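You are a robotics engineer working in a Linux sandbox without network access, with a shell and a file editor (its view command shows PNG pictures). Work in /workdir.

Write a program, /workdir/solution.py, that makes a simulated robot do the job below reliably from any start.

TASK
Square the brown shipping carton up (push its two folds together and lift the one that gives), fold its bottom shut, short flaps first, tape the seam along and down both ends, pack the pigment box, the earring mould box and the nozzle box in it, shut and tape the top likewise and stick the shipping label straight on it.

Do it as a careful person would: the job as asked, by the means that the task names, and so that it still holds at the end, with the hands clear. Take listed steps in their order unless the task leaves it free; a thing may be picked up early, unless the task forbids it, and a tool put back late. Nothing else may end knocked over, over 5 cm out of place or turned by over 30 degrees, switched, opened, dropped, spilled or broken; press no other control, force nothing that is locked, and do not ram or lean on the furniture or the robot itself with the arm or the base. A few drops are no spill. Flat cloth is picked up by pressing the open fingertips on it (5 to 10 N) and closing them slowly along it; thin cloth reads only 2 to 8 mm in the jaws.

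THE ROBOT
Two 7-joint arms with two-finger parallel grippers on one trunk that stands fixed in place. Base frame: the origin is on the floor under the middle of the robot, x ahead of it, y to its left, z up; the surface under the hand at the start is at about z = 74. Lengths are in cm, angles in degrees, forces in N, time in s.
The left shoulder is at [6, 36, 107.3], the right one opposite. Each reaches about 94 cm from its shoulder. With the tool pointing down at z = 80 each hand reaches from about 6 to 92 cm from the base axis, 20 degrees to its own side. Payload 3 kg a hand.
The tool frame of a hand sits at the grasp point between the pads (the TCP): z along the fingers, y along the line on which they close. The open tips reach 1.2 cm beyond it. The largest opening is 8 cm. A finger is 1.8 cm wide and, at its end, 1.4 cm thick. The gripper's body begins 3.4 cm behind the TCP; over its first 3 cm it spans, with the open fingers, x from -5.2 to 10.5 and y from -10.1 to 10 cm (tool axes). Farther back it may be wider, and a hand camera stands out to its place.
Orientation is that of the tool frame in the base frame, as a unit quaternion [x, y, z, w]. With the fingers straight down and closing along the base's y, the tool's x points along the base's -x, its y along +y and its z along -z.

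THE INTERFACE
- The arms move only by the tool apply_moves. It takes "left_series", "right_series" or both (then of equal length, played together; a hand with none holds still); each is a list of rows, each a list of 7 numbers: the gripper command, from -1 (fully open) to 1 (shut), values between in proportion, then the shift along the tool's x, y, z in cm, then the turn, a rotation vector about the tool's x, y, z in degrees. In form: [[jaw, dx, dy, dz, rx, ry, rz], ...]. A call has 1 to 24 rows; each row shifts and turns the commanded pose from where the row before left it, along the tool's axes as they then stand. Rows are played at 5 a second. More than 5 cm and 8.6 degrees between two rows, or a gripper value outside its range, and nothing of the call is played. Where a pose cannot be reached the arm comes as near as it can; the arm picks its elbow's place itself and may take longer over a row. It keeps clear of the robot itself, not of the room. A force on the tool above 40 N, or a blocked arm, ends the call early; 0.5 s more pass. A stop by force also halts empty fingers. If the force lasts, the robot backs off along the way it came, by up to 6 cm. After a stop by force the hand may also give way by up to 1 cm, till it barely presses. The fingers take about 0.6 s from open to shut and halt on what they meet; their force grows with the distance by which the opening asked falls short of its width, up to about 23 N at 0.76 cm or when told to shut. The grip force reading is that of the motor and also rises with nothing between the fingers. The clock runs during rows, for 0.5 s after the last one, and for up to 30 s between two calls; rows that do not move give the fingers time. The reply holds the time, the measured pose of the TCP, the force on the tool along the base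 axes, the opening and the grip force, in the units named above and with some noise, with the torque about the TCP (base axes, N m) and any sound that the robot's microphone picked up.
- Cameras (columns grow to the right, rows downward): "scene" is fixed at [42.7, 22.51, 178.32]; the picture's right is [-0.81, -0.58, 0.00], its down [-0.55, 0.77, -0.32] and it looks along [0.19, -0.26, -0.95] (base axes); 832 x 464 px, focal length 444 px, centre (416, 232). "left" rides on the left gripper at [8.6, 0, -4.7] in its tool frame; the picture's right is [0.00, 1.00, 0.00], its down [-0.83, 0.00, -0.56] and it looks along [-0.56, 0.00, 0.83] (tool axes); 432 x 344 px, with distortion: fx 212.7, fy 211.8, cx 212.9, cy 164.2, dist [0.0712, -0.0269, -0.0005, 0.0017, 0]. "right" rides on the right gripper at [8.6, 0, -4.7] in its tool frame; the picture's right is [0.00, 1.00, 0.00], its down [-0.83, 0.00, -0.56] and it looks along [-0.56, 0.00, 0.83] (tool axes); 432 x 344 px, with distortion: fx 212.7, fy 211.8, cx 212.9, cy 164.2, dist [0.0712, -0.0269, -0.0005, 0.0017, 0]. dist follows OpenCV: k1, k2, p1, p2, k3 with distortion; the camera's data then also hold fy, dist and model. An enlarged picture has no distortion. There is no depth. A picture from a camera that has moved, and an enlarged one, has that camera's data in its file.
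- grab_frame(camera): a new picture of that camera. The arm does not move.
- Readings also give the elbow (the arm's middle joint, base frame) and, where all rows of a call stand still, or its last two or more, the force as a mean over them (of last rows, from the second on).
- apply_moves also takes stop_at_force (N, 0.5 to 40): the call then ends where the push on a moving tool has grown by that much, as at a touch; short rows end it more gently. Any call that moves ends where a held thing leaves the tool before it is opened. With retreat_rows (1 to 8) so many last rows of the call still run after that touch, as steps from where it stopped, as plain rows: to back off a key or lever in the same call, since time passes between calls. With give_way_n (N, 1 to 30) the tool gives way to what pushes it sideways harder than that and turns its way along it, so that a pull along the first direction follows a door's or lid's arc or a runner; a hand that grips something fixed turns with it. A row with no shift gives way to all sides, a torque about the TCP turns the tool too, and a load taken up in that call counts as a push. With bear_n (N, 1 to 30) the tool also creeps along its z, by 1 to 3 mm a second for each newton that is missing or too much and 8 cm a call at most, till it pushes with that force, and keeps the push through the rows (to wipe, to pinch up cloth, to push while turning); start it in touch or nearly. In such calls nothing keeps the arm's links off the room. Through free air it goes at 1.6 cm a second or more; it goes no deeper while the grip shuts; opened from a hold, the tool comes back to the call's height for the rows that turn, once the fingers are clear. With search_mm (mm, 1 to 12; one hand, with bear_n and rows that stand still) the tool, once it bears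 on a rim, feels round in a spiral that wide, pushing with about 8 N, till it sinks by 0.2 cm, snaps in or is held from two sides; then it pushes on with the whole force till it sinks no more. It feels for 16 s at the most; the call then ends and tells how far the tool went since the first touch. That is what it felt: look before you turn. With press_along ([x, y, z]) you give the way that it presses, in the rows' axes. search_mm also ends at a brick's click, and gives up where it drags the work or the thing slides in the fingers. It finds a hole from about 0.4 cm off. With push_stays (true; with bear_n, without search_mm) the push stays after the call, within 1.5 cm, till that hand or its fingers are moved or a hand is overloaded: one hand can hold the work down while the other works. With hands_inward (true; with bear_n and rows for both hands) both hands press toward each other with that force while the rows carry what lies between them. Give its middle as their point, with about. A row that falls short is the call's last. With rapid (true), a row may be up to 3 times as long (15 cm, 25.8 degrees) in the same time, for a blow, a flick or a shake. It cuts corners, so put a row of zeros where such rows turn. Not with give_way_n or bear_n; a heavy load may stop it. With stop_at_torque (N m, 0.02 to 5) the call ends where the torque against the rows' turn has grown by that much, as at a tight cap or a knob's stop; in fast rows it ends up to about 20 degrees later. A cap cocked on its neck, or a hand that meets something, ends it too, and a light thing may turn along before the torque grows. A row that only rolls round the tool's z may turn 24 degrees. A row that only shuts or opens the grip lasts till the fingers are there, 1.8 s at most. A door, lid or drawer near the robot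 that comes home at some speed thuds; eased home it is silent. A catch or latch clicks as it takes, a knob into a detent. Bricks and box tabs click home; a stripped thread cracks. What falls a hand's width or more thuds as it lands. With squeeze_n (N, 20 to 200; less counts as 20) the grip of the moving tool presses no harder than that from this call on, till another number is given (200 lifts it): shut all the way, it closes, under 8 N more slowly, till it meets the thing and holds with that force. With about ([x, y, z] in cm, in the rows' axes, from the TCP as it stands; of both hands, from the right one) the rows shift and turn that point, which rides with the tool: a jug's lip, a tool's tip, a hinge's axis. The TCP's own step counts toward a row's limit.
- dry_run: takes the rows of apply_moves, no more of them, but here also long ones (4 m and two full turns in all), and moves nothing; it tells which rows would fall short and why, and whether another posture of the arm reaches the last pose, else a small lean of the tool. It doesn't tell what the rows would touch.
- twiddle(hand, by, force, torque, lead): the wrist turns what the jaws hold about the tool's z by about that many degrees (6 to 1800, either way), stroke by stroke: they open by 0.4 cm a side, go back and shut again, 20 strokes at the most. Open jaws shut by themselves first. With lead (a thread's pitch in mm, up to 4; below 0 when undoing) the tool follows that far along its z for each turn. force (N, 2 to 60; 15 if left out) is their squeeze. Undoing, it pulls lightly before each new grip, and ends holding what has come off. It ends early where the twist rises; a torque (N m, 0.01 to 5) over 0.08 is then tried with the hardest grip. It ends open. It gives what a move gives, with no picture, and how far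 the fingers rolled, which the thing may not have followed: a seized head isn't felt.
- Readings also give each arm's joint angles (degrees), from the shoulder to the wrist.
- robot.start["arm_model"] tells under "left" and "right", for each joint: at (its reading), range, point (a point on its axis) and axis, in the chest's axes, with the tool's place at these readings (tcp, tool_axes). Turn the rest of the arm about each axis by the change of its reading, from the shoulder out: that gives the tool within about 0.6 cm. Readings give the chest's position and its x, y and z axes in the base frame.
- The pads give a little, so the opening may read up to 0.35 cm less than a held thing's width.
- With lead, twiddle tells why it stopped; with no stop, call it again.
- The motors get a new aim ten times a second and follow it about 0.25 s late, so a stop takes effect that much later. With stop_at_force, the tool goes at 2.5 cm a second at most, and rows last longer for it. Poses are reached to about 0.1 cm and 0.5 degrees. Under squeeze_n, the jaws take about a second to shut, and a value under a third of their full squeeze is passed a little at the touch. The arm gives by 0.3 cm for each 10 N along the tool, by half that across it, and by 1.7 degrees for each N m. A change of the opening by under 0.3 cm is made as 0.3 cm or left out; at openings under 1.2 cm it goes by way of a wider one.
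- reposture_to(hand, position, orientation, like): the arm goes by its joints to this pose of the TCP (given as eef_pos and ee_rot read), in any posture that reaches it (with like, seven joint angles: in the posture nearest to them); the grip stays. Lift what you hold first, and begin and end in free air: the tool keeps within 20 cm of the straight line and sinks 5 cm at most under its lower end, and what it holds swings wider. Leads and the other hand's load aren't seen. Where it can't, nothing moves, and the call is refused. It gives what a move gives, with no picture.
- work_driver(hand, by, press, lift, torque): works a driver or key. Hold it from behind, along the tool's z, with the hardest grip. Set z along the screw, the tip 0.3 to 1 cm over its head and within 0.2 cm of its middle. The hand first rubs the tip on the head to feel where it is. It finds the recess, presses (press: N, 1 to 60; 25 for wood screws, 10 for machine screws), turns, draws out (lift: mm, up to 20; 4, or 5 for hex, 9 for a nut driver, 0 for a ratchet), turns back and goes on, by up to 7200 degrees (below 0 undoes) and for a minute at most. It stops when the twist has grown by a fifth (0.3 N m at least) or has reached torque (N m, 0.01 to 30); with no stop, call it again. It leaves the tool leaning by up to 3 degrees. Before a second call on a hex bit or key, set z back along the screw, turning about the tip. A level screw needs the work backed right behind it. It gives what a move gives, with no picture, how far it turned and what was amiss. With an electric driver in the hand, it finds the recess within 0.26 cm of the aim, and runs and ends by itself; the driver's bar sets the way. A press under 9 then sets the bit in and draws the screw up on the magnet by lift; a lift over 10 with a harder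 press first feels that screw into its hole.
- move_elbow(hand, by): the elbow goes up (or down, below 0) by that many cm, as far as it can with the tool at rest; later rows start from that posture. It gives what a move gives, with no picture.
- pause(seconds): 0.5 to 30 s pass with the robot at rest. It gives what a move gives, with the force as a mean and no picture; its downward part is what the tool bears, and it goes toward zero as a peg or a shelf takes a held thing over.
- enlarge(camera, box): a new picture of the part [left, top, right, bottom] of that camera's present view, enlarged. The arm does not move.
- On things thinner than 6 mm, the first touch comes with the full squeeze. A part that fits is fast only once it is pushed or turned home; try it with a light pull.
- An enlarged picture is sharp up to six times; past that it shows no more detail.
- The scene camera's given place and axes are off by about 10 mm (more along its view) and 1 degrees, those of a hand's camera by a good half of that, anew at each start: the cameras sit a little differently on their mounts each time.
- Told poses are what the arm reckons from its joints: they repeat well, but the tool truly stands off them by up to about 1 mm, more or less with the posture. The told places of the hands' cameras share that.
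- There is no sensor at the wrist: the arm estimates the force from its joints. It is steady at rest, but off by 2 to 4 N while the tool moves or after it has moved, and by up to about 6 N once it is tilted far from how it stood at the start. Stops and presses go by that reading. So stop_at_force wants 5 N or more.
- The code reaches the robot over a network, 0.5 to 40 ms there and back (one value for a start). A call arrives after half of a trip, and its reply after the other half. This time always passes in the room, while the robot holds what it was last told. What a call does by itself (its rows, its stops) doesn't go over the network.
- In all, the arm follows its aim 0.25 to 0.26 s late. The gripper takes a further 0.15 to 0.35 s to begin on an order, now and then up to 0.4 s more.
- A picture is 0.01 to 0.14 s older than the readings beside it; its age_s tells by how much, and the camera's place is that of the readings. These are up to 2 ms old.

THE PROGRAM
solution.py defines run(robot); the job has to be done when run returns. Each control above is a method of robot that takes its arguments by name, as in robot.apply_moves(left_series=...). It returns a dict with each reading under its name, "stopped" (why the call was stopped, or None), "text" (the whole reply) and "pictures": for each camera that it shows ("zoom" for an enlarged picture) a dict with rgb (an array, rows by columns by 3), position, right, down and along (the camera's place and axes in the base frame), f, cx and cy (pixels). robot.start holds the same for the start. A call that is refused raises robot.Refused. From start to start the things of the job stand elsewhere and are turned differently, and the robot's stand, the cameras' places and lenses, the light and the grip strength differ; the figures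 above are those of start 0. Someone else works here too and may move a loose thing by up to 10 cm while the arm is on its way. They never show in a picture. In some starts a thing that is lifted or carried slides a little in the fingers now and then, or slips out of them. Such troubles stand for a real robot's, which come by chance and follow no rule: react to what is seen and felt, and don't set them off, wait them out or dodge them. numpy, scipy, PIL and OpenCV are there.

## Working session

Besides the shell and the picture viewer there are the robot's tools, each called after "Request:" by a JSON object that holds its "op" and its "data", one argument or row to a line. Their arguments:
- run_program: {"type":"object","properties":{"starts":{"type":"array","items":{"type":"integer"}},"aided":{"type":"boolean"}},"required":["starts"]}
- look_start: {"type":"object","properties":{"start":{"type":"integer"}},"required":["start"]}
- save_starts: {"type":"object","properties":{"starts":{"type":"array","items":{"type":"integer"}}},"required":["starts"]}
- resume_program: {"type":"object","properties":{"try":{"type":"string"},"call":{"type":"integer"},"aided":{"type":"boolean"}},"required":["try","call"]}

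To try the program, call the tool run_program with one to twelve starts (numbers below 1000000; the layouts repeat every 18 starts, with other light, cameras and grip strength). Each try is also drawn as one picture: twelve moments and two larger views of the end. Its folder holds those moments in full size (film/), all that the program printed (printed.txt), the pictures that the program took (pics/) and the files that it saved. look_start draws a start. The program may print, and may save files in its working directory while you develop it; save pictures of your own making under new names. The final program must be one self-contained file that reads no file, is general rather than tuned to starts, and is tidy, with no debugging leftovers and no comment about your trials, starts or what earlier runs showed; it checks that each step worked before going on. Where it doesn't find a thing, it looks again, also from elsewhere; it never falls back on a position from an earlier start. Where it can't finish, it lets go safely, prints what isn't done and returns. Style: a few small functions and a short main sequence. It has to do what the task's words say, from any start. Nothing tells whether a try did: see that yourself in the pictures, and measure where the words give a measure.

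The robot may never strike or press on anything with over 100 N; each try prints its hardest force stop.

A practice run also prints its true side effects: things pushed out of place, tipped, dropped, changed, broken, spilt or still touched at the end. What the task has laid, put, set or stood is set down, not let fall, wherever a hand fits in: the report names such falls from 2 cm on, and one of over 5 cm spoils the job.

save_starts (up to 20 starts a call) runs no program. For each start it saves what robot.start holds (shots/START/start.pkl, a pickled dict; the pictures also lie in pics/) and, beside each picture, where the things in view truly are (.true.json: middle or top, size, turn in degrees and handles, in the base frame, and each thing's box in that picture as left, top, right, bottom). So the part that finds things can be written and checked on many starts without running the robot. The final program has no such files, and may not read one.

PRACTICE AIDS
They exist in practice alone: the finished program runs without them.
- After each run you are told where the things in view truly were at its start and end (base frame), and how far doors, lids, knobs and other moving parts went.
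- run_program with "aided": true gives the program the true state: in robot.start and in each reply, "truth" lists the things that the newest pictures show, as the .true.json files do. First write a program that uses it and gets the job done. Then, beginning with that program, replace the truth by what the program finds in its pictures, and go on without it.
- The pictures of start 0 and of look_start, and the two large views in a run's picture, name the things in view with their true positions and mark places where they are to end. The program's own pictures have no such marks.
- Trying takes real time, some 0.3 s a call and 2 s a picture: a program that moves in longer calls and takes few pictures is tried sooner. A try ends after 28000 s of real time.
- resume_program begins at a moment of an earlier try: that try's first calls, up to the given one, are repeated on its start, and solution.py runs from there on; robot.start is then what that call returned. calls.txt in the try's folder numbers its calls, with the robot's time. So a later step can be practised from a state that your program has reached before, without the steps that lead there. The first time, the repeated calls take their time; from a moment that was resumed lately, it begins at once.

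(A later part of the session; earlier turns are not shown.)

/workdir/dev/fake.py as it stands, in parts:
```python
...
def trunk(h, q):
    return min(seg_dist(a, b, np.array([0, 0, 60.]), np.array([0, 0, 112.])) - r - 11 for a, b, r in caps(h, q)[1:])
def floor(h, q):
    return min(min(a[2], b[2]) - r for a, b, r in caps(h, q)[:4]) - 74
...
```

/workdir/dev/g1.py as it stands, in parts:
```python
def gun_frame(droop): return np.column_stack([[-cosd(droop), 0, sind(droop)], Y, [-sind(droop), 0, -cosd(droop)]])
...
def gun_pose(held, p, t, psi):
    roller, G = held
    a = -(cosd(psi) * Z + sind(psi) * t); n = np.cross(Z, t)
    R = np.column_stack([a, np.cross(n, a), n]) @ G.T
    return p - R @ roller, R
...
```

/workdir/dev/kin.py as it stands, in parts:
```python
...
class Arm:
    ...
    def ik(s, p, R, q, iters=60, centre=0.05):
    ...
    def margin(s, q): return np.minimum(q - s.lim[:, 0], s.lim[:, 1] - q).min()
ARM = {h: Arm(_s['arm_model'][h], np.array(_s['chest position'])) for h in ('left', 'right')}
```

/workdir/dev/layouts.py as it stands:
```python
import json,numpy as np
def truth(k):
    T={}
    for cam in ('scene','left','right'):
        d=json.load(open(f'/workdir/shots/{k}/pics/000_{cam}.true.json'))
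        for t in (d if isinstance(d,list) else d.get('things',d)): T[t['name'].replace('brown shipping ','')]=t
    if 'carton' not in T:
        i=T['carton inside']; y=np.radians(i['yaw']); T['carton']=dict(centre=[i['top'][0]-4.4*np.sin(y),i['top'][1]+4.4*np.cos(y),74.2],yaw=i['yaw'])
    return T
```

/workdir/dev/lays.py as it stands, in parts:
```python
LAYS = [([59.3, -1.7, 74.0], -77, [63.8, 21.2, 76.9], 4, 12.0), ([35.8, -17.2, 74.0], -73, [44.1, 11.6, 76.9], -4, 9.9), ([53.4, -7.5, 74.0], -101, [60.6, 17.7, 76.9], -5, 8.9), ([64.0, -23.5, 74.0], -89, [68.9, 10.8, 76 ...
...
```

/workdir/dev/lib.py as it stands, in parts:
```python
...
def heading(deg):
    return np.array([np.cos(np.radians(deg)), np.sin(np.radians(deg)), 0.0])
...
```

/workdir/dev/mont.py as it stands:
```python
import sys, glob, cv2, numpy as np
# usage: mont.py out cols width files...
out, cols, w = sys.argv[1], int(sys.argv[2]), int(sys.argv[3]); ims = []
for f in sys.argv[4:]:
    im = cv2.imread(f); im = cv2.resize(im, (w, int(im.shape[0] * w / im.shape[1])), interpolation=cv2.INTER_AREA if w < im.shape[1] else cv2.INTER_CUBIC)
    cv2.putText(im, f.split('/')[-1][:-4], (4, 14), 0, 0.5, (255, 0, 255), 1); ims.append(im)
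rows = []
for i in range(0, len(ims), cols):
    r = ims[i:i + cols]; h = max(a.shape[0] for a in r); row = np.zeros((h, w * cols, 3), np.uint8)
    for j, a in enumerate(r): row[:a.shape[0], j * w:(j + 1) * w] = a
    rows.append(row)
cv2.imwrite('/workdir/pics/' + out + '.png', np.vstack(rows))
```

```bash
cd /workdir/dev; cat f1.py g1.py e12.py lays.py; cat mk.sh
```

```text
def carton_true(b):
    b.shot(); T = b.truth
    c = np.array(T['carton']['centre']); i = c + 7.18 * np.cross(Z, heading(T['carton']['yaw']))
    t = heading(T['carton']['yaw']); t *= np.sign(t @ heading(50)); W = i * [1, 1, 0] + TABLE * Z
    return W, t, np.cross(t, Z)
def edge(hinge, inward, a):
    return hinge + (FLAP * sind(a) - CARD / 2 * cosd(a)) * inward + (FLAP * cosd(a) + CARD / 2 * sind(a) * (1 + sind(a) ** 2)) * Z
def drag(b, hinge, inward, R, gap, back, to=90):
    j = jaw_for(gap)
    def at(a, dz=0): return edge(hinge, inward, a) - back * inward + (dz + 1.2) * Z, R, j
    sync(b)
    b.move(right=[at(0, 4), at(0, .8)]); b.move(right=at(0, -.15), step=.4, hold=2); b.show('edge', ['right'])
    for As in ([4, 8, 12, 16, 20, 24, 30, 36, 42], range(50, to + 1, 10)):
        b.move(right=[at(a, np.interp(a, [10, 60], [-.25, -.1])) for a in As], step=1.3, hold=2); b.show(As[-1], ['right']); angles(b)
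    return at
def fold_short(b, hinge, inward, R, tight=1.4):
    at = drag(b, hinge, inward, R, 8, 4.9)
    b.move(right=[(hinge + 1.9 * inward + .3 * Z, R, -1)], step=.6)
    for off, gap, depth in ((1.2, 6.5, .9), (.2, 4.5, 1.0), (-.2, 4, 1.7), (-.2, 2.4, 1.7), (-.2, tight, 1.7)):
        b.move(right=(hinge + (off + gap / 2 - 2) * (off > 0) * 0 * inward + (gap / 2 - .36) * inward * 1 + (1.2 - depth) * Z, R, jaw_for(gap)), step=.5, hold=3)
    b.show(gap, ['right'])
    b.note(b.r.pause(seconds=8)); angles(b)
    b.move(right=(None, None, jaw_for(4)), hold=2); b.move(right=(b.aim['right'][0] + 12 * Z, R), step=2); angles(b, shot=True)
def fold_long(b, hinge, inward, R):
    at = drag(b, hinge, inward, R, 0, 0)
    b.note(b.r.pause(seconds=8))
    b.move(right=[at(a, .3) for a in range(90, 29, -10)] + [at(30, 4)], step=2); angles(b, shot=True)
def hold_and_fold(b, W, t, s, top):
    """right holds the short flaps down while left takes the -s long flap over"""
    sync(b); rim = W + top * Z
    RR = turn(t, 10) @ frame(-Z, x=s); RL = turn(t, -14) @ frame(-Z, x=-s)
    def right(h): return rim + 3.2 * s + h * Z - 1.2 * RR[:, 2], RR, -1
    def left(a, dz=0): return edge(rim + .36 * Z - 7.18 * s, s, a) + 4 * t + dz * Z - RL @ [-.2, 0, 1.2], RL, -1
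    b.move(right=[right(12), right(2)], left=[(left(0, 8)[0] - 6 * s, RL, -1), left(0, 1)]); b.move(right=right(-.4), step=.8, hold=2); b.show('held'); angles(b)
    b.move(left=left(0, -.2), step=.4, hold=2); b.show('edge')
    for As in ([4, 8, 12, 16, 20, 24], [30, 36, 42]):
        b.move(left=[left(a, np.interp(a, [10, 60], [-.25, -.1])) for a in As], step=1.3, hold=2); b.show(As[-1]); angles(b, shot=True)
    b.move(right=[right(10), (right(14)[0] + 10 * s, RR)]); b.show('away'); angles(b)
    b.move(left=[left(a, -.1) for a in range(50, 91, 10)], step=1.3, hold=2); b.show(90); angles(b)
    b.note(b.r.pause(seconds=8))
    b.move(left=[left(a, .3) for a in range(90, 29, -10)] + [left(30, 4), (left(30, 14)[0] - 14 * s, RL)], step=2); angles(b, shot=True)
def gun_frame(droop): return np.column_stack([[-cosd(droop), 0, sind(droop)], Y, [-sind(droop), 0, -cosd(droop)]])
ROLLER = np.array([14.15, -5.05, 0.0]); GRIP = np.array([-4.2, -1.85, 0])
def take_gun(b, g, a, droop=17):
    A = np.column_stack([a, np.cross(Z, a), Z]); R = A @ gun_frame(droop).T; p = g + A @ GRIP
    sync(b); b.move(left=[(p + 18 * Z, R, 0), (p + 3 * Z, R, 0)]); b.move(left=(p, R, 0), step=1, hold=1); b.grip('left', 1); b.show('gripped', ['left'])
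    b.move(left=(p + 26 * Z, R), step=3)
def gun_true(b):
    b.shot('left'); b.shot(); t = b.truth['red tape gun']; p, R = b.pose('left')
    cen = R.T @ (np.array(t['centre']) - p); d = cen - R.T @ (np.array(t['handles'][0]) - p)
    c = Y * np.sign(d[1]); a = unit(d - c * (d @ c)); G = np.column_stack([a, c, np.cross(a, c)])
    print('gun in tool', cen + G @ ROLLER, 'droop', np.degrees(np.arctan2(a[2], -a[0])).round(1), t)
    return cen + G @ ROLLER, G
def gun_pose(held, p, t, psi):
    roller, G = held
    a = -(cosd(psi) * Z + sind(psi) * t); n = np.cross(Z, t)
    R = np.column_stack([a, np.cross(n, a), n]) @ G.T
    return p - R @ roller, R
def tape_truth(b): print('   tape:', [t for t in b.last_truth if 'tape' in t['name'] and 'gun' not in t['name']])
def run(robot):
    b = Bot(robot); T = b.truth
    W, t, s = carton_true(b); top = W + 17.55 * Z
    b.move(left=([55, 25, 105], DOWN))
    take_gun(b, np.array([64.1, 21.7, 76.9]), heading(12)); held = gun_true(b)
    b.move(left=gun_pose(held, top - 14 * t - 28 * s, t, 0), deg=6); held = gun_true(b)
    R = frame(-Z, x=t); sync(b)
    b.move(right=[(top + 5 * t + 14 * Z, R, -.7), (top + 5 * t + 7 * Z, R, -.7)])
    for h in (1, -.5, -1):
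        b.move(right=(top + 5 * t + (h + 1.2) * Z, R, -.7), step=.7, hold=2); b.show(h, ['right']); angles(b)
    W, t, s = carton_true(b); top = W + 17.55 * Z
    b.move(left=[gun_pose(held, top - 14 * t - 28 * s - 6 * Z, t, 0), gun_pose(held, top - 14 * t - 6 * Z, t, 0)], step=3, hold=2); b.show('before', ['left']); held = gun_true(b); print(b.joints('left'), b.last['right_elbow'])
LAYS = [([59.3, -1.7, 74.0], -77, [63.8, 21.2, 76.9], 4, 12.0), ([35.8, -17.2, 74.0], -73, [44.1, 11.6, 76.9], -4, 9.9), ([53.4, -7.5, 74.0], -101, [60.6, 17.7, 76.9], -5, 8.9), ([64.0, -23.5, 74.0], -89, [68.9, 10.8, 76.9], -7, 0.8), ([58.5, -15.3, 74.0], -77, [68.0, 17.7, 76.9], -4, 5.0), ([61.3, -16.0, 74.0], -76, [73.7, 10.9, 76.9], -7, 11.9), ([67.1, -24.5, 74.0], -100, [79.6, 5.0, 76.9], 4, 3.8), ([57.5, -6.6, 74.0], -101, [60.4, 18.7, 76.9], 1, 9.6), ([55.5, -12.9, 74.0], -75, [61.5, 11.3, 76.9], 4, 12.0), ([57.6, -15.4, 74.0], -102, [63.4, 14.9, 76.9], 0, 4.2), ([52.1, -30.2, 74.0], -55, [56.9, 11.0, 76.9], -2, 4.0), ([57.2, -11.0, 74.0], -97, [61.5, 15.8, 76.9], 8, 7.9), ([52.0, -11.1, 74.0], -86, [60.5, 14.8, 76.9], -8, 9.8), ([54.6, -20.7, 74.0], -66, [63.6, 12.7, 76.9], -2, 8.1), ([63.2, -21.3, 74.0], -108, [69.0, 6.6, 76.9], 11, 6.7), ([53.9, -3.2, 74.0], -112, [65.0, 18.4, 76.9], -4, 10.8), ([59.6, -19.7, 74.0], -96, [65.5, 7.1, 76.9], 3, 7.7), ([44.0, 2.7, 74.0], -83, [59.4, 26.0, 76.9], -5, 12.0)]

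def dry(b, **ways):
    args = {}
    for h, w in ways.items():
        p, R = b.aim[h]; rows = []
        for q, Q in w:
            rows.append([-1.0, *map(float, R.T @ (q - p)), *map(float, Rot.from_matrix(R.T @ Q).as_rotvec(degrees=True))]); p, R = q, Q
        args[h + '_series'] = rows
    return b.r.dry_run(**args)
def clamp(h, mid, n, half, al, d):
    sg = 1 if h == 'left' else -1; f = np.cross(Z, n); D = np.cos(np.radians(d)) * f - np.sin(np.radians(d)) * Z
    z = np.cos(np.radians(al)) * sg * n + np.sin(np.radians(al)) * D
    R = frame(z, x=-sg * n); return mid - sg * half * n - R @ [-.9, 0, 1.2], R
#!/bin/bash
# usage: mk.sh file...   builds /workdir/solution.py from lib.py and the given files
cd /workdir/dev; cat lib.py "$@" > ../solution.py; python3 -m py_compile ../solution.py && echo built
```

View /workdir/runs/042_start0/film.png

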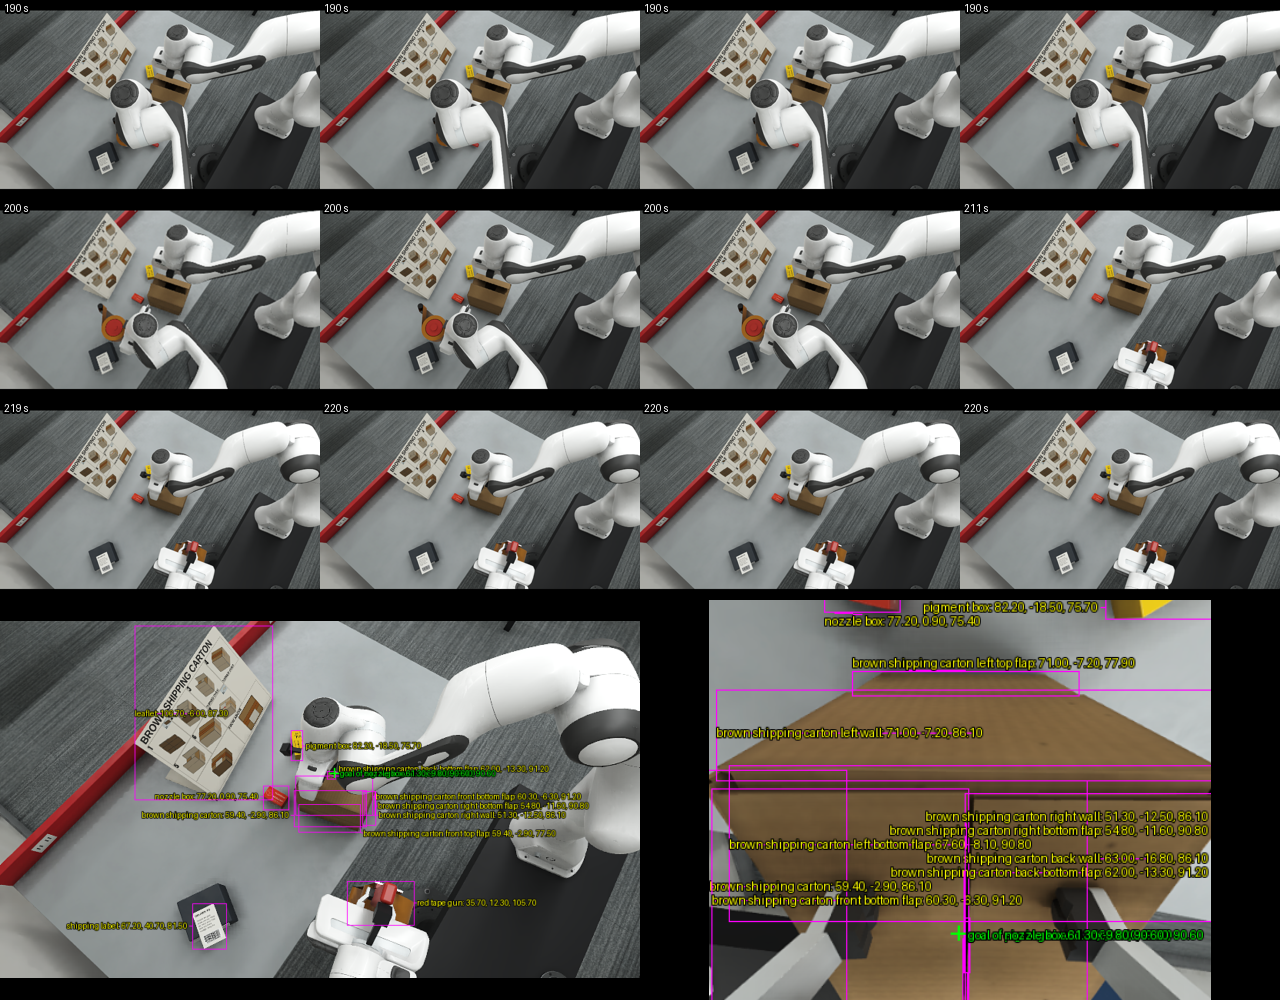

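```bash
cd /workdir; tail -32 runs/042_start0/calls.txt | cut -c1-170; cat runs/042_start0/printed.txt | cut -c1-420; ls start0/pics; cat start0/pics/000_scene.json; cat shots/0/pics/*scene.true.json | head -c 5000
```

```text
82 158.6 s apply_moves
83 167.2 s pause
84 171.3 s apply_moves
85 171.3 s grab_frame
86 171.3 s grab_frame
87 172.9 s apply_moves
88 174.5 s apply_moves
89 177.2 s apply_moves
90 179.1 s apply_moves
91 187.6 s pause
92 190.0 s apply_moves
93 190.0 s grab_frame
94 190.0 s grab_frame
95 192.7 s apply_moves
96 194.8 s apply_moves
97 196.2 s apply_moves
98 197.9 s apply_moves
99 200.4 s apply_moves
100 200.4 s grab_frame
101 200.4 s grab_frame
102 205.7 s apply_moves
103 210.7 s apply_moves
104 210.7 s grab_frame
105 210.7 s grab_frame
106 214.1 s apply_moves
107 216.4 s apply_moves
108 217.9 s apply_moves
109 219.0 s apply_moves
110 219.0 s grab_frame
111 219.8 s apply_moves
112 219.8 s grab_frame
113 219.8 s grab_frame
  >> taken
gripped t 197.9 | l p [60.28 19.19 76.83] err [-0.1   0.17 -0.07] 0.4deg F [-0.2  0.   0.2] gap 2.2
gun in tool [-17.43  -3.35   5.65] droop 18.0 {'name': 'red tape gun', 'centre': [64.0, 21.6, 102.7], 'size': [30.7, 12.5, 5.8], 'yaw': 12.0, 'tilt': 2, 'foot_top_z': [99.2, 106.2], 'handles': [[55.2, 18.0, 103.0]]}
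gun in tool [-17.33  -3.49   5.79] droop 18.4 {'name': 'red tape gun', 'centre': [35.7, 12.3, 105.7], 'size': [30.7, 12.5, 5.8], 'yaw': -139.0, 'tilt': 90, 'foot_top_z': [90.2, 121.1], 'handles': [[37.5, 12.8, 115.0]]}
1 t 216.4 | r p [66.1  -8.44 94.09] err [0.01 0.1  0.34] 0.4deg F [0.9 2.1 7.9] gap 6.8
 BBF=70 BTF=1 BW=91 FBF=68 FTF=1 LBF=88 LW=89 RBF=88 RW=89 | c ([59.4, -2.9, 86.1], -165.0, 90) | in None
-0.5 t 217.9 | r p [66.14 -8.4  92.82] err [0.05 0.14 0.57] 0.5deg F [ 0.4  0.3 12.2] gap 6.7
 BBF=87 BTF=1 BW=91 FBF=86 FTF=1 LBF=90 LW=89 RBF=90 RW=89 | c ([59.4, -2.9, 86.1], -165.0, 90) | in None
-1 t 219.0 | r p [66.13 -8.38 92.62] err [0.04 0.16 0.87] 0.5deg F [-2.  -0.9 16.9] gap 6.68
 BBF=90 BTF=1 BW=91 FBF=90 FTF=1 LBF=90 LW=89 RBF=90 RW=89 | c ([59.4, -2.9, 86.1], -165.0, 90) | in None
  >> left hand out of reach, approached as far as the arm can: row 1 (row 1: the arm would meet the robot's body; short by 3.0 cm and 0.0 degrees)
before t 219.8 | l p [ 37.22  12.74 109.81] err [-7.13 27.06  5.99] 0.3deg F [ 2.3  1.8 -4.6] gap 2.2
gun in tool [-17.3   -3.49   5.88] droop 18.7 {'name': 'red tape gun', 'centre': [35.7, 12.3, 105.7], 'size': [30.7, 12.5, 5.8], 'yaw': -119.0, 'tilt': 90, 'foot_top_z': [90.3, 121.1], 'handles': [[37.4, 12.8, 115.0]]}
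[  80.9  -72.5  -80.2  173.2  -49.     2.5 -209.2] [27.6, -29.7, 130.9]
000_left.json
000_left.png
000_right.json
000_right.png
000_scene.json
000_scene.png
{"position": [42.7, 22.51, 178.32], "right": [-0.8111, -0.585, 0.0], "down": [-0.5547, 0.7691, -0.3174], "along": [0.1857, -0.2574, -0.9483], "f": 443.9, "cx": 416.0, "cy": 232.0, "age_s": 0.047}{"time_s": 0.0, "things": [{"name": "brown shipping carton", "centre": [59.3, -1.7, 74.2], "size": [20.0, 10.1, 0.4], "yaw": -77.0, "tilt": 0, "foot_top_z": [74.0, 74.3]}, {"name": "pigment box", "centre": [82.2, -18.5, 75.7], "size": [9.0, 4.5, 3.5], "yaw": 136.0, "tilt": 0, "foot_top_z": [74.0, 77.5], "box": [378, 141, 402, 181]}, {"name": "brown shipping carton inside", "top": [55.0, -2.7, 81.3], "size": [18.8, 12.8], "yaw": -77.0}, {"name": "earring mould box", "centre": [79.6, -34.5, 75.5], "size": [8.5, 4.8, 3.0], "yaw": -104.0, "tilt": 0, "foot_top_z": [74.0, 77.0], "box": [416, 105, 452, 140]}, {"name": "nozzle box", "centre": [77.2, 0.9, 75.4], "size": [7.0, 4.0, 2.8], "yaw": -175.0, "tilt": 0, "foot_top_z": [74.0, 76.8], "box": [342, 214, 375, 245]}, {"name": "shipping label", "centre": [67.2, 40.7, 81.5], "size": [6.0, 9.5, 0.0], "yaw": -118.0, "tilt": 0, "foot_top_z": [81.4, 81.6], "box": [250, 367, 294, 426]}, {"name": "brown shipping carton back bottom flap", "centre": [54.0, -17.3, 75.1], "handles": [[52.0, -21.0, 75.1]], "moves": "turns", "axis": [0.22, -0.98, 0.0], "pivot": [57.5, -16.5, 75.1], "now": 0.0, "shut_open": [90.0, 0.0], "box": [451, 187, 506, 266]}, {"name": "brown shipping carton back wall", "centre": [62.4, -15.4, 75.1], "moves": "turns", "axis": [-0.98, -0.22, 0.0], "pivot": [64.6, -25.1, 74.9], "now": 178.0, "shut_open": [90.0, 0.0], "box": [411, 172, 480, 256]}, {"name": "brown shipping carton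 back top flap", "centre": [70.8, -13.5, 75.1], "handles": [[73.5, -12.9, 75.1]], "moves": "turns", "axis": [-0.22, 0.98, 0.0], "pivot": [67.3, -14.3, 75.1], "now": 0.0, "shut_open": [90.0, 0.0], "box": [386, 163, 442, 239]}, {"name": "red tape gun", "centre": [63.8, 21.2, 76.9], "size": [30.7, 12.5, 5.8], "yaw": 4.0, "tilt": 0, "foot_top_z": [74.0, 79.8], "handles": [[54.6, 18.7, 76.9]], "box": [302, 270, 357, 351]}, {"name": "brown shipping carton front bottom flap", "centre": [50.9, -3.6, 74.2], "handles": [[47.5, -1.1, 74.2]], "moves": "turns", "axis": [-0.22, 0.98, 0.0], "pivot": [54.4, -2.8, 74.2], "now": 0.0, "shut_open": [90.0, 0.0], "box": [441, 255, 478, 321]}, {"name": "brown shipping carton left bottom flap", "centre": [50.6, -0.6, 74.8], "handles": [[48.5, -3.4, 74.9]], "moves": "turns", "axis": [0.22, -0.97, 0.03], "pivot": [54.1, 0.2, 74.8], "now": 0.0, "shut_open": [90.0, 0.0], "box": [434, 256, 476, 320]}, {"name": "brown shipping carton left wall", "centre": [58.7, 1.2, 74.8], "moves": "turns", "axis": [-0.98, -0.22, 0.0], "pivot": [60.2, -5.6, 74.9], "now": 2.0, "shut_open": [90.0, 0.0], "box": [389, 241, 449, 304]}, {"name": "brown shipping carton left top flap", "centre": [66.7, 3.0, 74.8], "handles": [[69.4, 3.6, 74.8]], "moves": "turns", "axis": [-0.22, 0.97, -0.03], "pivot": [63.2, 2.2, 74.8], "now": 0.0, "shut_open": [90.0, 0.0], "box": [363, 231, 412, 292]}, {"name": "brown shipping carton front top flap", "centre": [67.8, 0.2, 74.2], "handles": [[70.4, 0.8, 74.2]], "moves": "turns", "axis": [0.22, -0.98, 0.0], "pivot": [64.3, -0.6, 74.2], "now": 0.0, "shut_open": [90.0, 0.0], "box": [361, 229, 411, 292]}, {"name": "label feeder", "centre": [70.3, 39.0, 77.7], "size": [12.0, 11.8, 7.5], "yaw": -118.0, "tilt": 0, "foot_top_z": [74.0, 81.5], "box":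 [230, 341, 310, 419]}]}
```

View /workdir/start0/pics/000_scene.png

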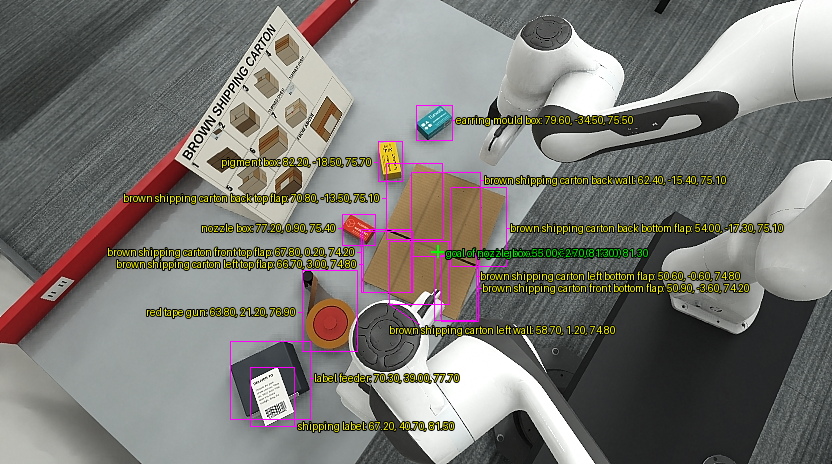

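```bash
cd /workdir; ls pics; for d in runs/00[2-9]_start0 runs/01[0-9]_start0; do echo $d $(ls $d/pics | grep png | tr '\n' ' '); done; cat dev/e9.py; cat dev/e6.py dev/gunlib.py
```

```text
m.png
m0.png
m1.png
m2.png
runs/002_start0 000_left.png 000_right.png 000_scene.png 003_scene.png 004_zoom.png 005_zoom.png 006_zoom.png 007_zoom.png 008_zoom.png 009_zoom.png 010_zoom.png
runs/003_start0 000_left.png 000_right.png 000_scene.png 006_left.png 007_zoom.png 014_left.png 015_zoom.png 024_left.png 025_zoom.png
runs/004_start0 000_left.png 000_right.png 000_scene.png
runs/005_start0 000_left.png 000_right.png 000_scene.png 003_right.png 004_zoom.png 007_zoom.png 010_zoom.png 012_zoom.png 014_zoom.png
runs/006_start0 000_left.png 000_right.png 000_scene.png 005_scene.png 012_right.png 013_left.png 014_scene.png
runs/007_start0 000_left.png 000_right.png 000_scene.png 005_scene.png 026_scene.png
runs/008_start0 000_left.png 000_right.png 000_scene.png 003_right.png 004_zoom.png 007_left.png 008_zoom.png 013_right.png 014_zoom.png 015_left.png 016_zoom.png 017_scene.png 033_scene.png
runs/009_start0 000_left.png 000_right.png 000_scene.png 002_scene.png 025_scene.png
runs/010_start0 000_left.png 000_right.png 000_scene.png 002_scene.png 020_scene.png 032_scene.png
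runs/011_start0 028_scene.png 061_scene.png
runs/012_start0 000_left.png 000_right.png 000_scene.png 003_left.png 012_scene.png 013_left.png
runs/013_start0 016_scene.png 021_scene.png 023_zoom.png 030_zoom.png 036_zoom.png 042_zoom.png 047_zoom.png 048_scene.png 049_zoom.png
runs/014_start0 017_scene.png 022_scene.png 024_zoom.png 031_zoom.png 038_zoom.png 044_zoom.png 049_zoom.png 050_scene.png 051_zoom.png
runs/015_start0 000_left.png 000_right.png 000_scene.png 004_scene.png 019_scene.png
runs/016_start0 000_left.png 000_right.png 000_scene.png 004_scene.png 019_scene.png
runs/017_start0 000_left.png 000_right.png 000_scene.png 004_scene.png 012_scene.png 018_scene.png 022_scene.png
runs/018_start0 000_left.png 000_right.png 000_scene.png 004_scene.png 013_scene.png 020_scene.png 024_scene.png
runs/019_start0 000_left.png 000_right.png 000_scene.png 004_scene.png 015_scene.png 020_scene.png 024_scene.png
G0 = np.column_stack([[-np.cos(np.radians(19)), 0, np.sin(np.radians(19))], Y, [-np.sin(np.radians(19)), 0, -np.cos(np.radians(19))]])
def gun(p, t, psi):
    a = -(np.cos(np.radians(psi)) * Z + np.sin(np.radians(psi)) * t); n = np.cross(Z, t)
    R = np.column_stack([a, np.cross(n, a), n]) @ G0.T
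    return p - R @ [-17.3, -3.3, 5.95], R
def run(robot):
    b = Bot(robot)
    def test(name, fn):
        bad = []
        for k in range(18):
            c, yaw, g, ga, shift = LAYS[k]; c = np.array(c); u = heading(yaw)
            txt = dry(b, **fn(c, u, np.array(g), heading(ga), shift))['text']
            if not txt.startswith('every'): bad.append(f"{k}: {txt[:110] if len(bad) < 2 else txt[:30]}")
        print(name, len(bad), ' || '.join(bad))
    def stand(al, d0, yaw):
        def fn(c, u, g, a, shift):
            m = c + (shift + .6) * u + 9 * Z; W = c + 3 * u; n = heading(yaw)
            return {h: [clamp(h, m + 15 * Z, u, 14, 70, 80), clamp(h, m, u, 10.4, al, d0), clamp(h, m + 8 * Z, u, 10.4, al, d0)] + [clamp(h, W + 18 * Z, n, 10.4, al, d) for d in (d0 + 30, d0 + 60, d0 + 90)] + [clamp(h, W + 12 * Z, n, 10.4, al, d0 + 90)] for h in ('left', 'right')}
        return fn
    def over(al, d0, d1, yaw):
        def fn(c, u, g, a, shift):
            W = c + 3 * u; n = heading(yaw)
            return {h: [clamp(h, W + 28 * Z, n, 14, 70, 80), clamp(h, W + 13 * Z, n, 7.4, al, d0)] + [clamp(h, W + 18 * Z, n, 7.4, al, d) for d in np.linspace(d0, d1, 4)] + [clamp(h, W + 7 * Z, n, 7.4, al, d1)] for h in ('left', 'right')}
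        return fn
    def tape(hd, top):
        def fn(c, u, g, a, shift):
            W = c + 3 * u + top * Z; t = heading(hd); R = np.column_stack([a, np.cross(Z, a), Z]) @ G0.T; p = g - 4.2 * a - 1.85 * np.cross(Z, a)
            return dict(left=[(p + 15 * Z, R), (p, R), (p + 25 * Z, R), gun(W + 8 * Z, t, 0), gun(W - 12 * t + 3 * Z, t, -30), gun(W - 11.6 * t - 6 * Z, t, -30), gun(W - 11 * t + Z, t, -10), gun(W + 10 * t + Z, t, 10), gun(W + 11.6 * t - 6 * Z, t, 70), gun(W + 13 * t - 6 * Z, t, 35), gun(W + 13 * t + 10 * Z, t, 0)])
        return fn
    for a in [(45, 35, -80), (45, 45, -90), (52, 45, -80)]: test(f'stand{a}', stand(*a))
    for a in [(45, 20, 110, -50), (45, 35, 125, -50), (45, 125, 35, -50)]: test(f'over{a}', over(*a))
    b.goto('right', [35, -60, 110], DOWN)
    for a in [(40, 17.5), (40, 11), (25, 11), (55, 11)]: test(f'tape{a}', tape(*a))
def run(robot):
    b = Bot(robot); T = b.truth; b.jaw['left'] = 1; b.shot()
    c = np.array([59.3,-1.7,74]); u = heading(-77); v = np.cross(Z, u)
    r0, G0 = gun_true(b); print(r0, G0[:,0])
    def gp(s, z, th):
        G = turn(v, th)@np.column_stack([-Z, u, -v]); R = G@G0.T
        return c + s*u + z*Z - R@r0, R, 1
    def log(tag):
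        r, G = gun_true(b); p, R = b.pose('left'); w = p + R@r - c; F = b.force('left')
        print(tag, 'roller u,v,z', np.array([w@u, w@v, w[2]]), 'in tool', r, 'F', np.array([F@u, F@v, F[2]]), 'Mv %.2f' % (np.array(b.last['left_wrist_torque'])@v), 'gap', b.gap('left'), b.last['text'].count('sound') and [l for l in b.last['text'].split('\n') if 'sound' in l] or '')
    b.goto('right', *view_pose(c+12*u+2*Z, -u-0.55*Z+.1*v, 44, -v))
    b.move(left=gp(16, 14, -10), step=3, deg=6, hold=2); b.show('up', ['left']); print(b.joints('left')); b.shot(); log('up')
    r0, G0 = gun_true(b)
    b.move(left=gp(16, 3.5, -10), step=2, hold=3); log('near'); zoom_at(b, 'right', c+14*u+2*Z, 45)
    for z in (2.6, 2.4, 2.2, 2.0, 1.8):
        b.move(left=gp(16, z, -10), step=.3, hold=3); log(z)
    zoom_at(b, 'right', c+14*u+2*Z, 45)
    for s in (15, 13, 10, 6):
        b.move(left=gp(s, z, -10), step=.6, hold=3); log('s %d' % s)
    zoom_at(b, 'right', c+12*u+2*Z, 45)
    for th in (10, 25, 35, 45):
        b.move(left=gp(s, z, th), step=.6, deg=3, hold=3); log('th %d' % th)
    zoom_at(b, 'right', c+10*u+2*Z, 45)
    for z in (3, 5, 8):
        b.move(left=gp(s, z, th), step=.5, hold=3); log('z %d' % z)
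    zoom_at(b, 'right', c+10*u+3*Z, 45); look_at(b, 'scene', c+10*u, 100)
ROLLER = np.array([14.15, -5.05, 0.0])
def gun_true(b, h='left'):
    """roller centre and gun axes (a, c, n) in the tool frame, from the truth"""
    t = b.truth['red tape gun']; p, R = b.pose(h)
    cen = R.T@(np.array(t['centre'])-p); d = cen - R.T@(np.array(t['handles'][0])-p)
    c = Y*np.sign(d[1]); a = unit(d - c*(d@c)); G = np.column_stack([a, c, np.cross(a, c)])
    return cen + G@ROLLER, G
def look_at(b, h, P, half):
    pic = b.shot(h); x, y = project(pic, P); return b.zoom(h, [max(0,x-half), max(0,y-half*.8), min(pic['rgb'].shape[1], x+half), min(pic['rgb'].shape[0], y+half*.8)])
def zoom_at(b, h, P, half):
    p, R = b.pose(h); A = R@CAM_AXES
    x, y = project(dict(position=p+R@CAM_AT, right=A[:,0], down=A[:,1], along=A[:,2], f=212.7, cx=213, cy=164), P)
    x = np.clip(x, half, 432-half); y = np.clip(y, half*.8, 344-half*.8)
    return b.zoom(h, [x-half, y-half*.8, x+half, y+half*.8])
```

```bash
cd /workdir; python3 dev/mont.py gunv 3 520 runs/003_start0/pics/007_zoom.png runs/003_start0/pics/015_zoom.png runs/003_start0/pics/025_zoom.png runs/008_start0/pics/004_zoom.png runs/008_start0/pics/008_zoom.png runs/008_start0/pics/014_zoom.png; ls pics
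```

```text
gunv.png
m.png
m0.png
m1.png
m2.png
```

View /workdir/pics/gunv.png

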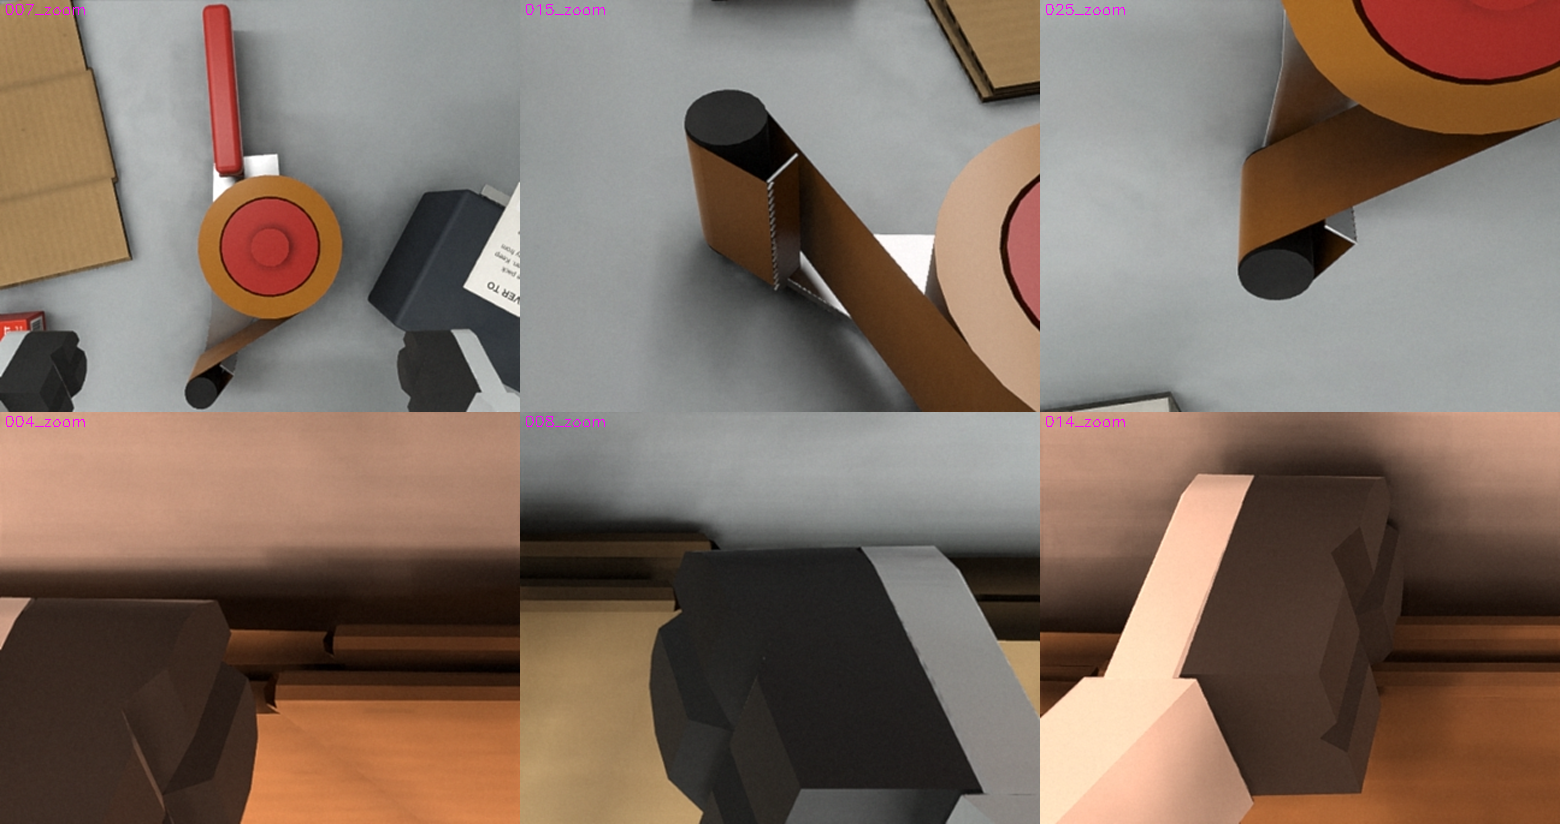

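```bash
cd /workdir/dev; cat kin.py fake.py; cat vt.py
```

```text
import pickle, numpy as np
from scipy.spatial.transform import Rotation as Rot
_s = pickle.load(open('/workdir/shots/0/start.pkl', 'rb'))
class Arm:
    def __init__(s, model, chest):
        s.at = np.array(model['at']); s.lim = np.array(model['range']); s.pt = np.array(model['point']) + chest
        s.ax = np.array(model['axis']); s.ax /= np.linalg.norm(s.ax, axis=1)[:, None]
        s.tcp = np.array(model['tcp']) + chest; s.R = Rot.from_matrix(np.array(model['tool_axes']).T).as_matrix()
        s.K = [np.array([[0, -a[2], a[1]], [a[2], 0, -a[0]], [-a[1], a[0], 0]]) for a in s.ax]; s.K2 = [k @ k for k in s.K]
    def fk(s, q):
        R, t = np.eye(3), np.zeros(3); pts, axs = [], []
        for i, d in enumerate(np.radians(q - s.at)):
            pts.append(R @ s.pt[i] + t); axs.append(R @ s.ax[i])
            Q = np.eye(3) + np.sin(d) * s.K[i] + (1 - np.cos(d)) * s.K2[i]
            t = t + R @ (s.pt[i] - Q @ s.pt[i]); R = R @ Q
        return R @ s.tcp + t, R @ s.R, np.array(pts), np.array(axs)
    def ik(s, p, R, q, iters=60, centre=0.05):
        q = np.array(q, float); mid = s.lim.mean(1); half = (s.lim[:, 1] - s.lim[:, 0]) / 2
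        for it in range(iters):
            a, A, pts, axs = s.fk(q)
            e = np.r_[(p - a) / 30, Rot.from_matrix(R @ A.T).as_rotvec()]
            if np.linalg.norm(e) < 1e-3 and it > 3: break
            J = np.vstack([np.cross(axs, a - pts).T / 30, axs.T])
            Ji = J.T @ np.linalg.inv(J @ J.T + 1e-3 * np.eye(6))
            n = (q - mid) / half
            dq = Ji @ e + (np.eye(7) - Ji @ J) @ (-centre * n ** 5 * 4)
            q = np.clip(q + np.degrees(dq * min(1, 0.4 / np.abs(dq).max())), s.lim[:, 0] + 1, s.lim[:, 1] - 1)
        return q, np.linalg.norm(e)
    def margin(s, q): return np.minimum(q - s.lim[:, 0], s.lim[:, 1] - q).min()
ARM = {h: Arm(_s['arm_model'][h], np.array(_s['chest position'])) for h in ('left', 'right')}
"""kinematic stand-in: python3 fake.py [layouts...] runs ../solution.py's run() and reports reach/margins per tag"""
import sys, pickle, numpy as np, io, contextlib
from scipy.spatial.transform import Rotation as Rot
from kin import ARM
from layouts import truth
def seg_dist(a, b, c, d):
    s = np.linspace(0, 1, 9)[:, None]; P = a + (b - a) * s; e = d - c
    t = np.clip((P - c) @ e / max(e @ e, 1e-9), 0, 1)[:, None]; return np.linalg.norm(P - c - t * e, axis=1).min()
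def caps(h, q):
    p, R, pts, ax = ARM[h].fk(q); w = p - 20.7 * R[:, 2]
    return [(pts[1], pts[3], 7), (pts[3], pts[5], 6.5), (pts[5], w, 6), (w - 6 * R[:, 2], p - 12 * R[:, 2], 5), (p + R @ [0, -8, -6.5], p + R @ [0, 8, -6.5], 3), (p + R @ [-3.5, 0, -6.5], p + R @ [9, 0, -7], 2), (p - 3 * R[:, 2], p, 1.5)]
def clearance(q):
    A, B = caps('left', q['left']), caps('right', q['right'])
    return min(seg_dist(a, b, c, d) - r - s for a, b, r in A for c, d, s in B)
def trunk(h, q):
    return min(seg_dist(a, b, np.array([0, 0, 60.]), np.array([0, 0, 112.])) - r - 11 for a, b, r in caps(h, q)[1:])
def floor(h, q):
    return min(min(a[2], b[2]) - r for a, b, r in caps(h, q)[:4]) - 74
class Fake:
    class Refused(Exception): pass
    fake = True
    def __init__(s, k):
        st = pickle.load(open(f'/workdir/shots/{k}/start.pkl', 'rb')); s.model = st['arm_model']
        s.q = {h: np.array(st[h + '_joint angles']) for h in ARM}; s.aim = {h: ARM[h].fk(s.q[h])[:2] for h in ARM}; s.jaw = {h: -1 for h in ARM}
        s.T = [dict(t, name=n) for n, t in truth(k).items()]; s.start = dict(st, **s.reply()); s.log = {}; s.tag = 'start'; s.rows = 0
    def reply(s):
        r = dict(text='', stopped=None, time_s=0, truth=s.T, pictures={})
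        for h in ARM:
            p, R = s.aim[h]; r.update({h + '_eef_pos': p, h + '_ee_rot': Rot.from_matrix(R).as_quat(), h + '_ft_force': np.zeros(3), h + '_wrist_torque': np.zeros(3), h + '_finger_gap': 4 * (1 - s.jaw[h]), h + '_joint angles': s.q[h]})
        return r
    def note(s, h, e):
        L = s.log.setdefault(s.tag, dict(err=0, m=99, j='', cl=99, tr=99, fl=99)); lim = ARM[h].lim; q = s.q[h]; m = np.minimum(q - lim[:, 0], lim[:, 1] - q)
        L['err'] = max(L['err'], e * 30); L['cl'] = min(L['cl'], clearance(s.q)); L['tr'] = min(L['tr'], trunk(h, q)); L['fl'] = min(L['fl'], floor(h, q))
        if m.min() < L['m']: L['m'] = m.min(); L['j'] = f'{h[0]}{m.argmin() + 1}={q[m.argmin()]:.0f}'
        L['q' + h[0]] = q.round()
    def apply_moves(s, left_series=None, right_series=None, **kw):
        ser = {h: v for h, v in (('left', left_series), ('right', right_series)) if v is not None}
        for i in range(len(next(iter(ser.values())))):
            s.rows += 1
            for h, rows in ser.items():
                r = rows[i]; p, R = s.aim[h]; s.jaw[h] = r[0]
                assert np.linalg.norm(r[1:4]) < 5.01 and np.linalg.norm(r[4:]) < 8.61, r
                if np.abs(r[1:]).max() < 1e-6: continue
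                s.aim[h] = p + R @ r[1:4], R @ Rot.from_rotvec(r[4:], degrees=True).as_matrix()
                s.q[h], e = ARM[h].ik(*s.aim[h], s.q[h], iters=15); s.note(h, e)
        return s.reply()
    def reposture_to(s, hand, position, orientation, like=None):
        s.aim[hand] = np.array(position), Rot.from_quat(orientation).as_matrix()
        s.q[hand], e = ARM[hand].ik(*s.aim[hand], s.q[hand] if like is None else like, iters=200); s.note(hand, e); return s.reply()
    def grab_frame(s, camera): return dict(pictures={camera: None})
    def enlarge(s, camera, box): return dict(pictures={'zoom': None})
    def pause(s, seconds): return s.reply()
def one(k):
    ns = {}; exec(open('/workdir/solution.py').read(), ns); f = Fake(k)
    with contextlib.redirect_stdout(io.StringIO()): ns['run'](f)
    return f.log, f.rows
if __name__ == '__main__':
    from multiprocessing import Pool
    ks = [int(a) for a in sys.argv[1:]] or range(18); res = Pool().map(one, ks)
    for tag in res[0][0]:
        Ls = [(k, r[0][tag]) for k, r in zip(ks, res) if tag in r[0]]
        w = lambda key, f=min: f(Ls, key=lambda a: a[1][key])
        print(f"{tag:14s} err", ' '.join(f"{k}:{L['err']:.1f}" for k, L in Ls if L['err'] > .2) or '-', '| margin', ' '.join(f"{k}:{L['j']}" for k, L in Ls if L['m'] < 8) or f"{w('m')[1]['m']:.0f}",
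              *[f"| {key} {w(key)[1][key]:.0f}@{w(key)[0]}" for key in ('cl', 'tr', 'fl')], *([Ls[0][1].get('ql', ''), Ls[0][1].get('qr', '')] if len(ks) == 1 else []))
    print('rows', res[0][1])
import json, cv2, numpy as np
from lib import *
def load(path):
    d = json.load(open(path[:-4] + '.json')); d = {k: (np.array(v) if isinstance(v, list) else v) for k, v in d.items()}
    d['rgb'] = cv2.imread(path)[:, :, ::-1].copy(); return d
def ortho(pic, origin, ex, ey, xr, yr, ppc=30):
    xs = np.arange(xr[0], xr[1], 1 / ppc); ys = np.arange(yr[1], yr[0], -1 / ppc)
    P = origin + xs[None, :, None] * ex + ys[:, None, None] * ey
    m = project(pic, P).astype(np.float32)
    return cv2.remap(pic['rgb'], m[..., 0], m[..., 1], cv2.INTER_CUBIC)
def grid(im, xr, yr, ppc=30, step=2):
    im = im.copy()
    for x in range(int(np.ceil(xr[0] / step) * step), int(xr[1]) + 1, step):
        X_ = int((x - xr[0]) * ppc); cv2.line(im, (X_, 0), (X_, im.shape[0]), (0, 255, 255), 1); cv2.putText(im, str(x), (X_ + 2, 12), 0, .4, (0, 0, 255), 1)
    for y in range(int(np.ceil(yr[0] / step) * step), int(yr[1]) + 1, step):
        Y_ = int((yr[1] - y) * ppc); cv2.line(im, (0, Y_), (im.shape[1], Y_), (0, 255, 255), 1); cv2.putText(im, str(y), (2, Y_ - 2), 0, .4, (0, 0, 255), 1)
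    return im
def save(name, im): cv2.imwrite('/workdir/pics/' + name + '.png', np.ascontiguousarray(im[:, :, ::-1]))
def ray(pic, px):
    x, y = (px[0] - pic['cx']) / pic['f'], (px[1] - pic['cy']) / pic.get('fy', pic['f'])
    if 'dist' in pic:
        x, y = cv2.undistortPoints(np.array([[[x, y]]], float), np.eye(3), np.array(pic['dist'], float))[0, 0]
    return pic['along'] + x * pic['right'] + y * pic['down']
def hit(pic, px, z):
    d = ray(pic, px); return pic['position'] + d * (z - pic['position'][2]) / d[2]
def tri(obs):
    A = np.zeros((3, 3)); B = np.zeros(3)
    for pic, px in obs:
        d = unit(ray(pic, px)); M = np.eye(3) - np.outer(d, d); A += M; B += M @ pic['position']
    return np.linalg.solve(A, B)
```

```bash
cd /workdir/dev; cat > st3.py <<'E'
from lib import *
from kin import ARM
from fake import trunk, floor, caps
from lays import LAYS
from multiprocessing import Pool
exec(open('steps.py').read()); exec(open('g1.py').read())
held = (np.array([-17.35,-3.45,5.8]), gun_frame(18.4))
A = ARM['left']
def path(W, t, top):
    P = W + top*Z
    keys = [(P-12*t+3*Z,-15),(P-11.6*t-6*Z,-15),(P-11*t+Z,-5),(P+Z,0),(P+10*t+Z,10),(P+11.6*t-6*Z,60),(P+12*t-6*Z,30)]
    out=[]
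    for (p0,a0),(p1,a1) in zip(keys,keys[1:]):
        for f in np.linspace(0,1,4)[:-1]: out.append(gun_pose(held,p0+(p1-p0)*f,t,a0+(a1-a0)*f))
    return out
def best(args):
    k, hd, top = args
    c,yaw,g,ga,sh = LAYS[k]; W=np.array(c)+3*heading(yaw); P=path(W,heading(hd),top); rng=np.random.default_rng(0); res=[]
    for i in range(14):
        q=rng.uniform(A.lim[:,0]*.7,A.lim[:,1]*.7); q,e=A.ik(*P[0],q,iters=120)
        if e>2e-3: continue
        m=99;E=0;q0=q.copy();tr=99
        for p,R in P:
            q,e=A.ik(p,R,q,iters=25); m=min(m,A.margin(q)); E=max(E,e*30); tr=min(tr,trunk('left',q),floor('left',q))
        if E<.2 and tr>0: res.append((m,tr,q0.round(),q.round()))
    return max(res,key=lambda r:r[0]) if res else None
if __name__=='__main__':
    print(A.lim.T)
    for hd in (0,15,40,60,80):
      for top in (17.5,11):
        R=Pool().map(best,[(k,hd,top) for k in range(18)])
        print(hd,top,' '.join('--' if r is None else '%2.0f'%r[0] for r in R), R[0] and (R[0][2],R[0][3]))
E
nproc; time python3 st3.py
```

```text
2
[[-164.  -99. -164.    6. -164.  -33. -209.]
 [ 164.   99.  164.  174.  164.  179.  119.]]
0 17.5 -- -- -- -- -- -- -- -- -- -- -- -- -- -- -- -- --  4 None
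0 11 -- -- -- -- -- -- -- -- -- -- -- -- -- -- -- -- --  5 None
15 17.5 -- -- -- -- -- -- -- -- -- -- -- --  1 -- -- -- -- -- None
15 11 -- -- -- -- -- -- -- -- -- -- -- -- -- -- --  3 -- -- None
40 17.5 -- -- --  1 -- --  1 -- -- -- -- --  2 -- -- -- -- -- None
40 11 -- -- -- -- -- -- -- -- -- -- -- --  1 -- -- -- -- -- None
60 17.5  4 -- -- -- --  2 --  2 -- -- --  1 -- --  1 -- -- -- (array([ -11.,   61.,   89.,  113., -138.,   72.,  -99.]), array([ -58.,   88.,   83.,  110., -147.,   12.,  -81.]))
60 11 -- -- -- -- -- -- -- -- -- -- -- -- -- -- -- -- -- -- None
80 17.5 -- -- -- -- -- -- -- -- -- -- -- -- -- -- -- -- -- -- None
80 11 -- -- -- -- -- -- -- -- -- -- -- -- -- -- -- -- -- -- None
real	0m52.387s
user	1m40.899s
sys	0m0.195s
```

```bash
cd /workdir/dev; cat > st4.py <<'E'
from st3 import *
def sols(p,R,n=30):
    rng=np.random.default_rng(1); out=[]
    for i in range(n):
        q=rng.uniform(A.lim[:,0]*.8,A.lim[:,1]*.8); q,e=A.ik(p,R,q,iters=150)
        if e<2e-3 and min(trunk('left',q),floor('left',q))>0 and not any(np.abs(q-o).max()<35 for o in out): out.append(q)
    return sorted(out,key=lambda q:-A.margin(q))
W=np.array([61.3,-9.9,74]); P=W+17.5*Z
for hd in (15,50,80):
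    t=heading(hd)
    for name,p,a in (('start',P-11.6*t-5*Z,0),('mid',P+Z,10),('far',P+11.6*t-5*Z,52)):
        S=sols(*gun_pose(held,p,t,a)); print(hd,name,[ (int(A.margin(q)),q.round().astype(int).tolist(),A.fk(q)[2][3].round().tolist()) for q in S[:2]])
E
time python3 st4.py
```

```text
15 start [(35, [102, 12, -57, 126, 129, 40, 45], [10.0, 24.0, 137.0]), (35, [-16, 19, 68, 122, 129, 21, 24], [21.0, 32.0, 136.0])]
15 mid [(48, [-14, 25, 57, 108, 86, 27, 70], [24.0, 34.0, 134.0]), (42, [-91, -29, 114, 109, 114, 62, 77], [14.0, 18.0, 133.0])]
15 far []
50 start [(21, [7, 30, 49, 107, -142, 30, -52], [25.0, 27.0, 132.0]), (15, [-16, 67, 83, 112, -148, 51, -86], [37.0, 36.0, 119.0])]
50 mid [(24, [109, 44, -78, 109, 140, 28, 88], [6.0, 11.0, 129.0]), (20, [-34, 79, 93, 112, -141, 38, -101], [36.0, 46.0, 114.0])]
50 far [(34, [-22, 40, 47, 99, 108, 27, 84], [31.0, 40.0, 128.0]), (18, [-42, 81, 73, 106, -37, -10, -173], [35.0, 51.0, 110.0])]
80 start [(60, [77, 38, -31, 88, -84, 30, -62], [16.0, 13.0, 128.0]), (38, [-87, -48, 125, 89, -65, 18, -67], [11.0, 9.0, 125.0])]
80 mid [(46, [92, 25, -59, 106, -106, 14, -36], [12.0, 19.0, 134.0]), (43, [-13, 26, 63, 111, -121, 46, -55], [24.0, 33.0, 134.0])]
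80 far []
real	0m4.822s
user	0m4.913s
sys	0m0.064s
```

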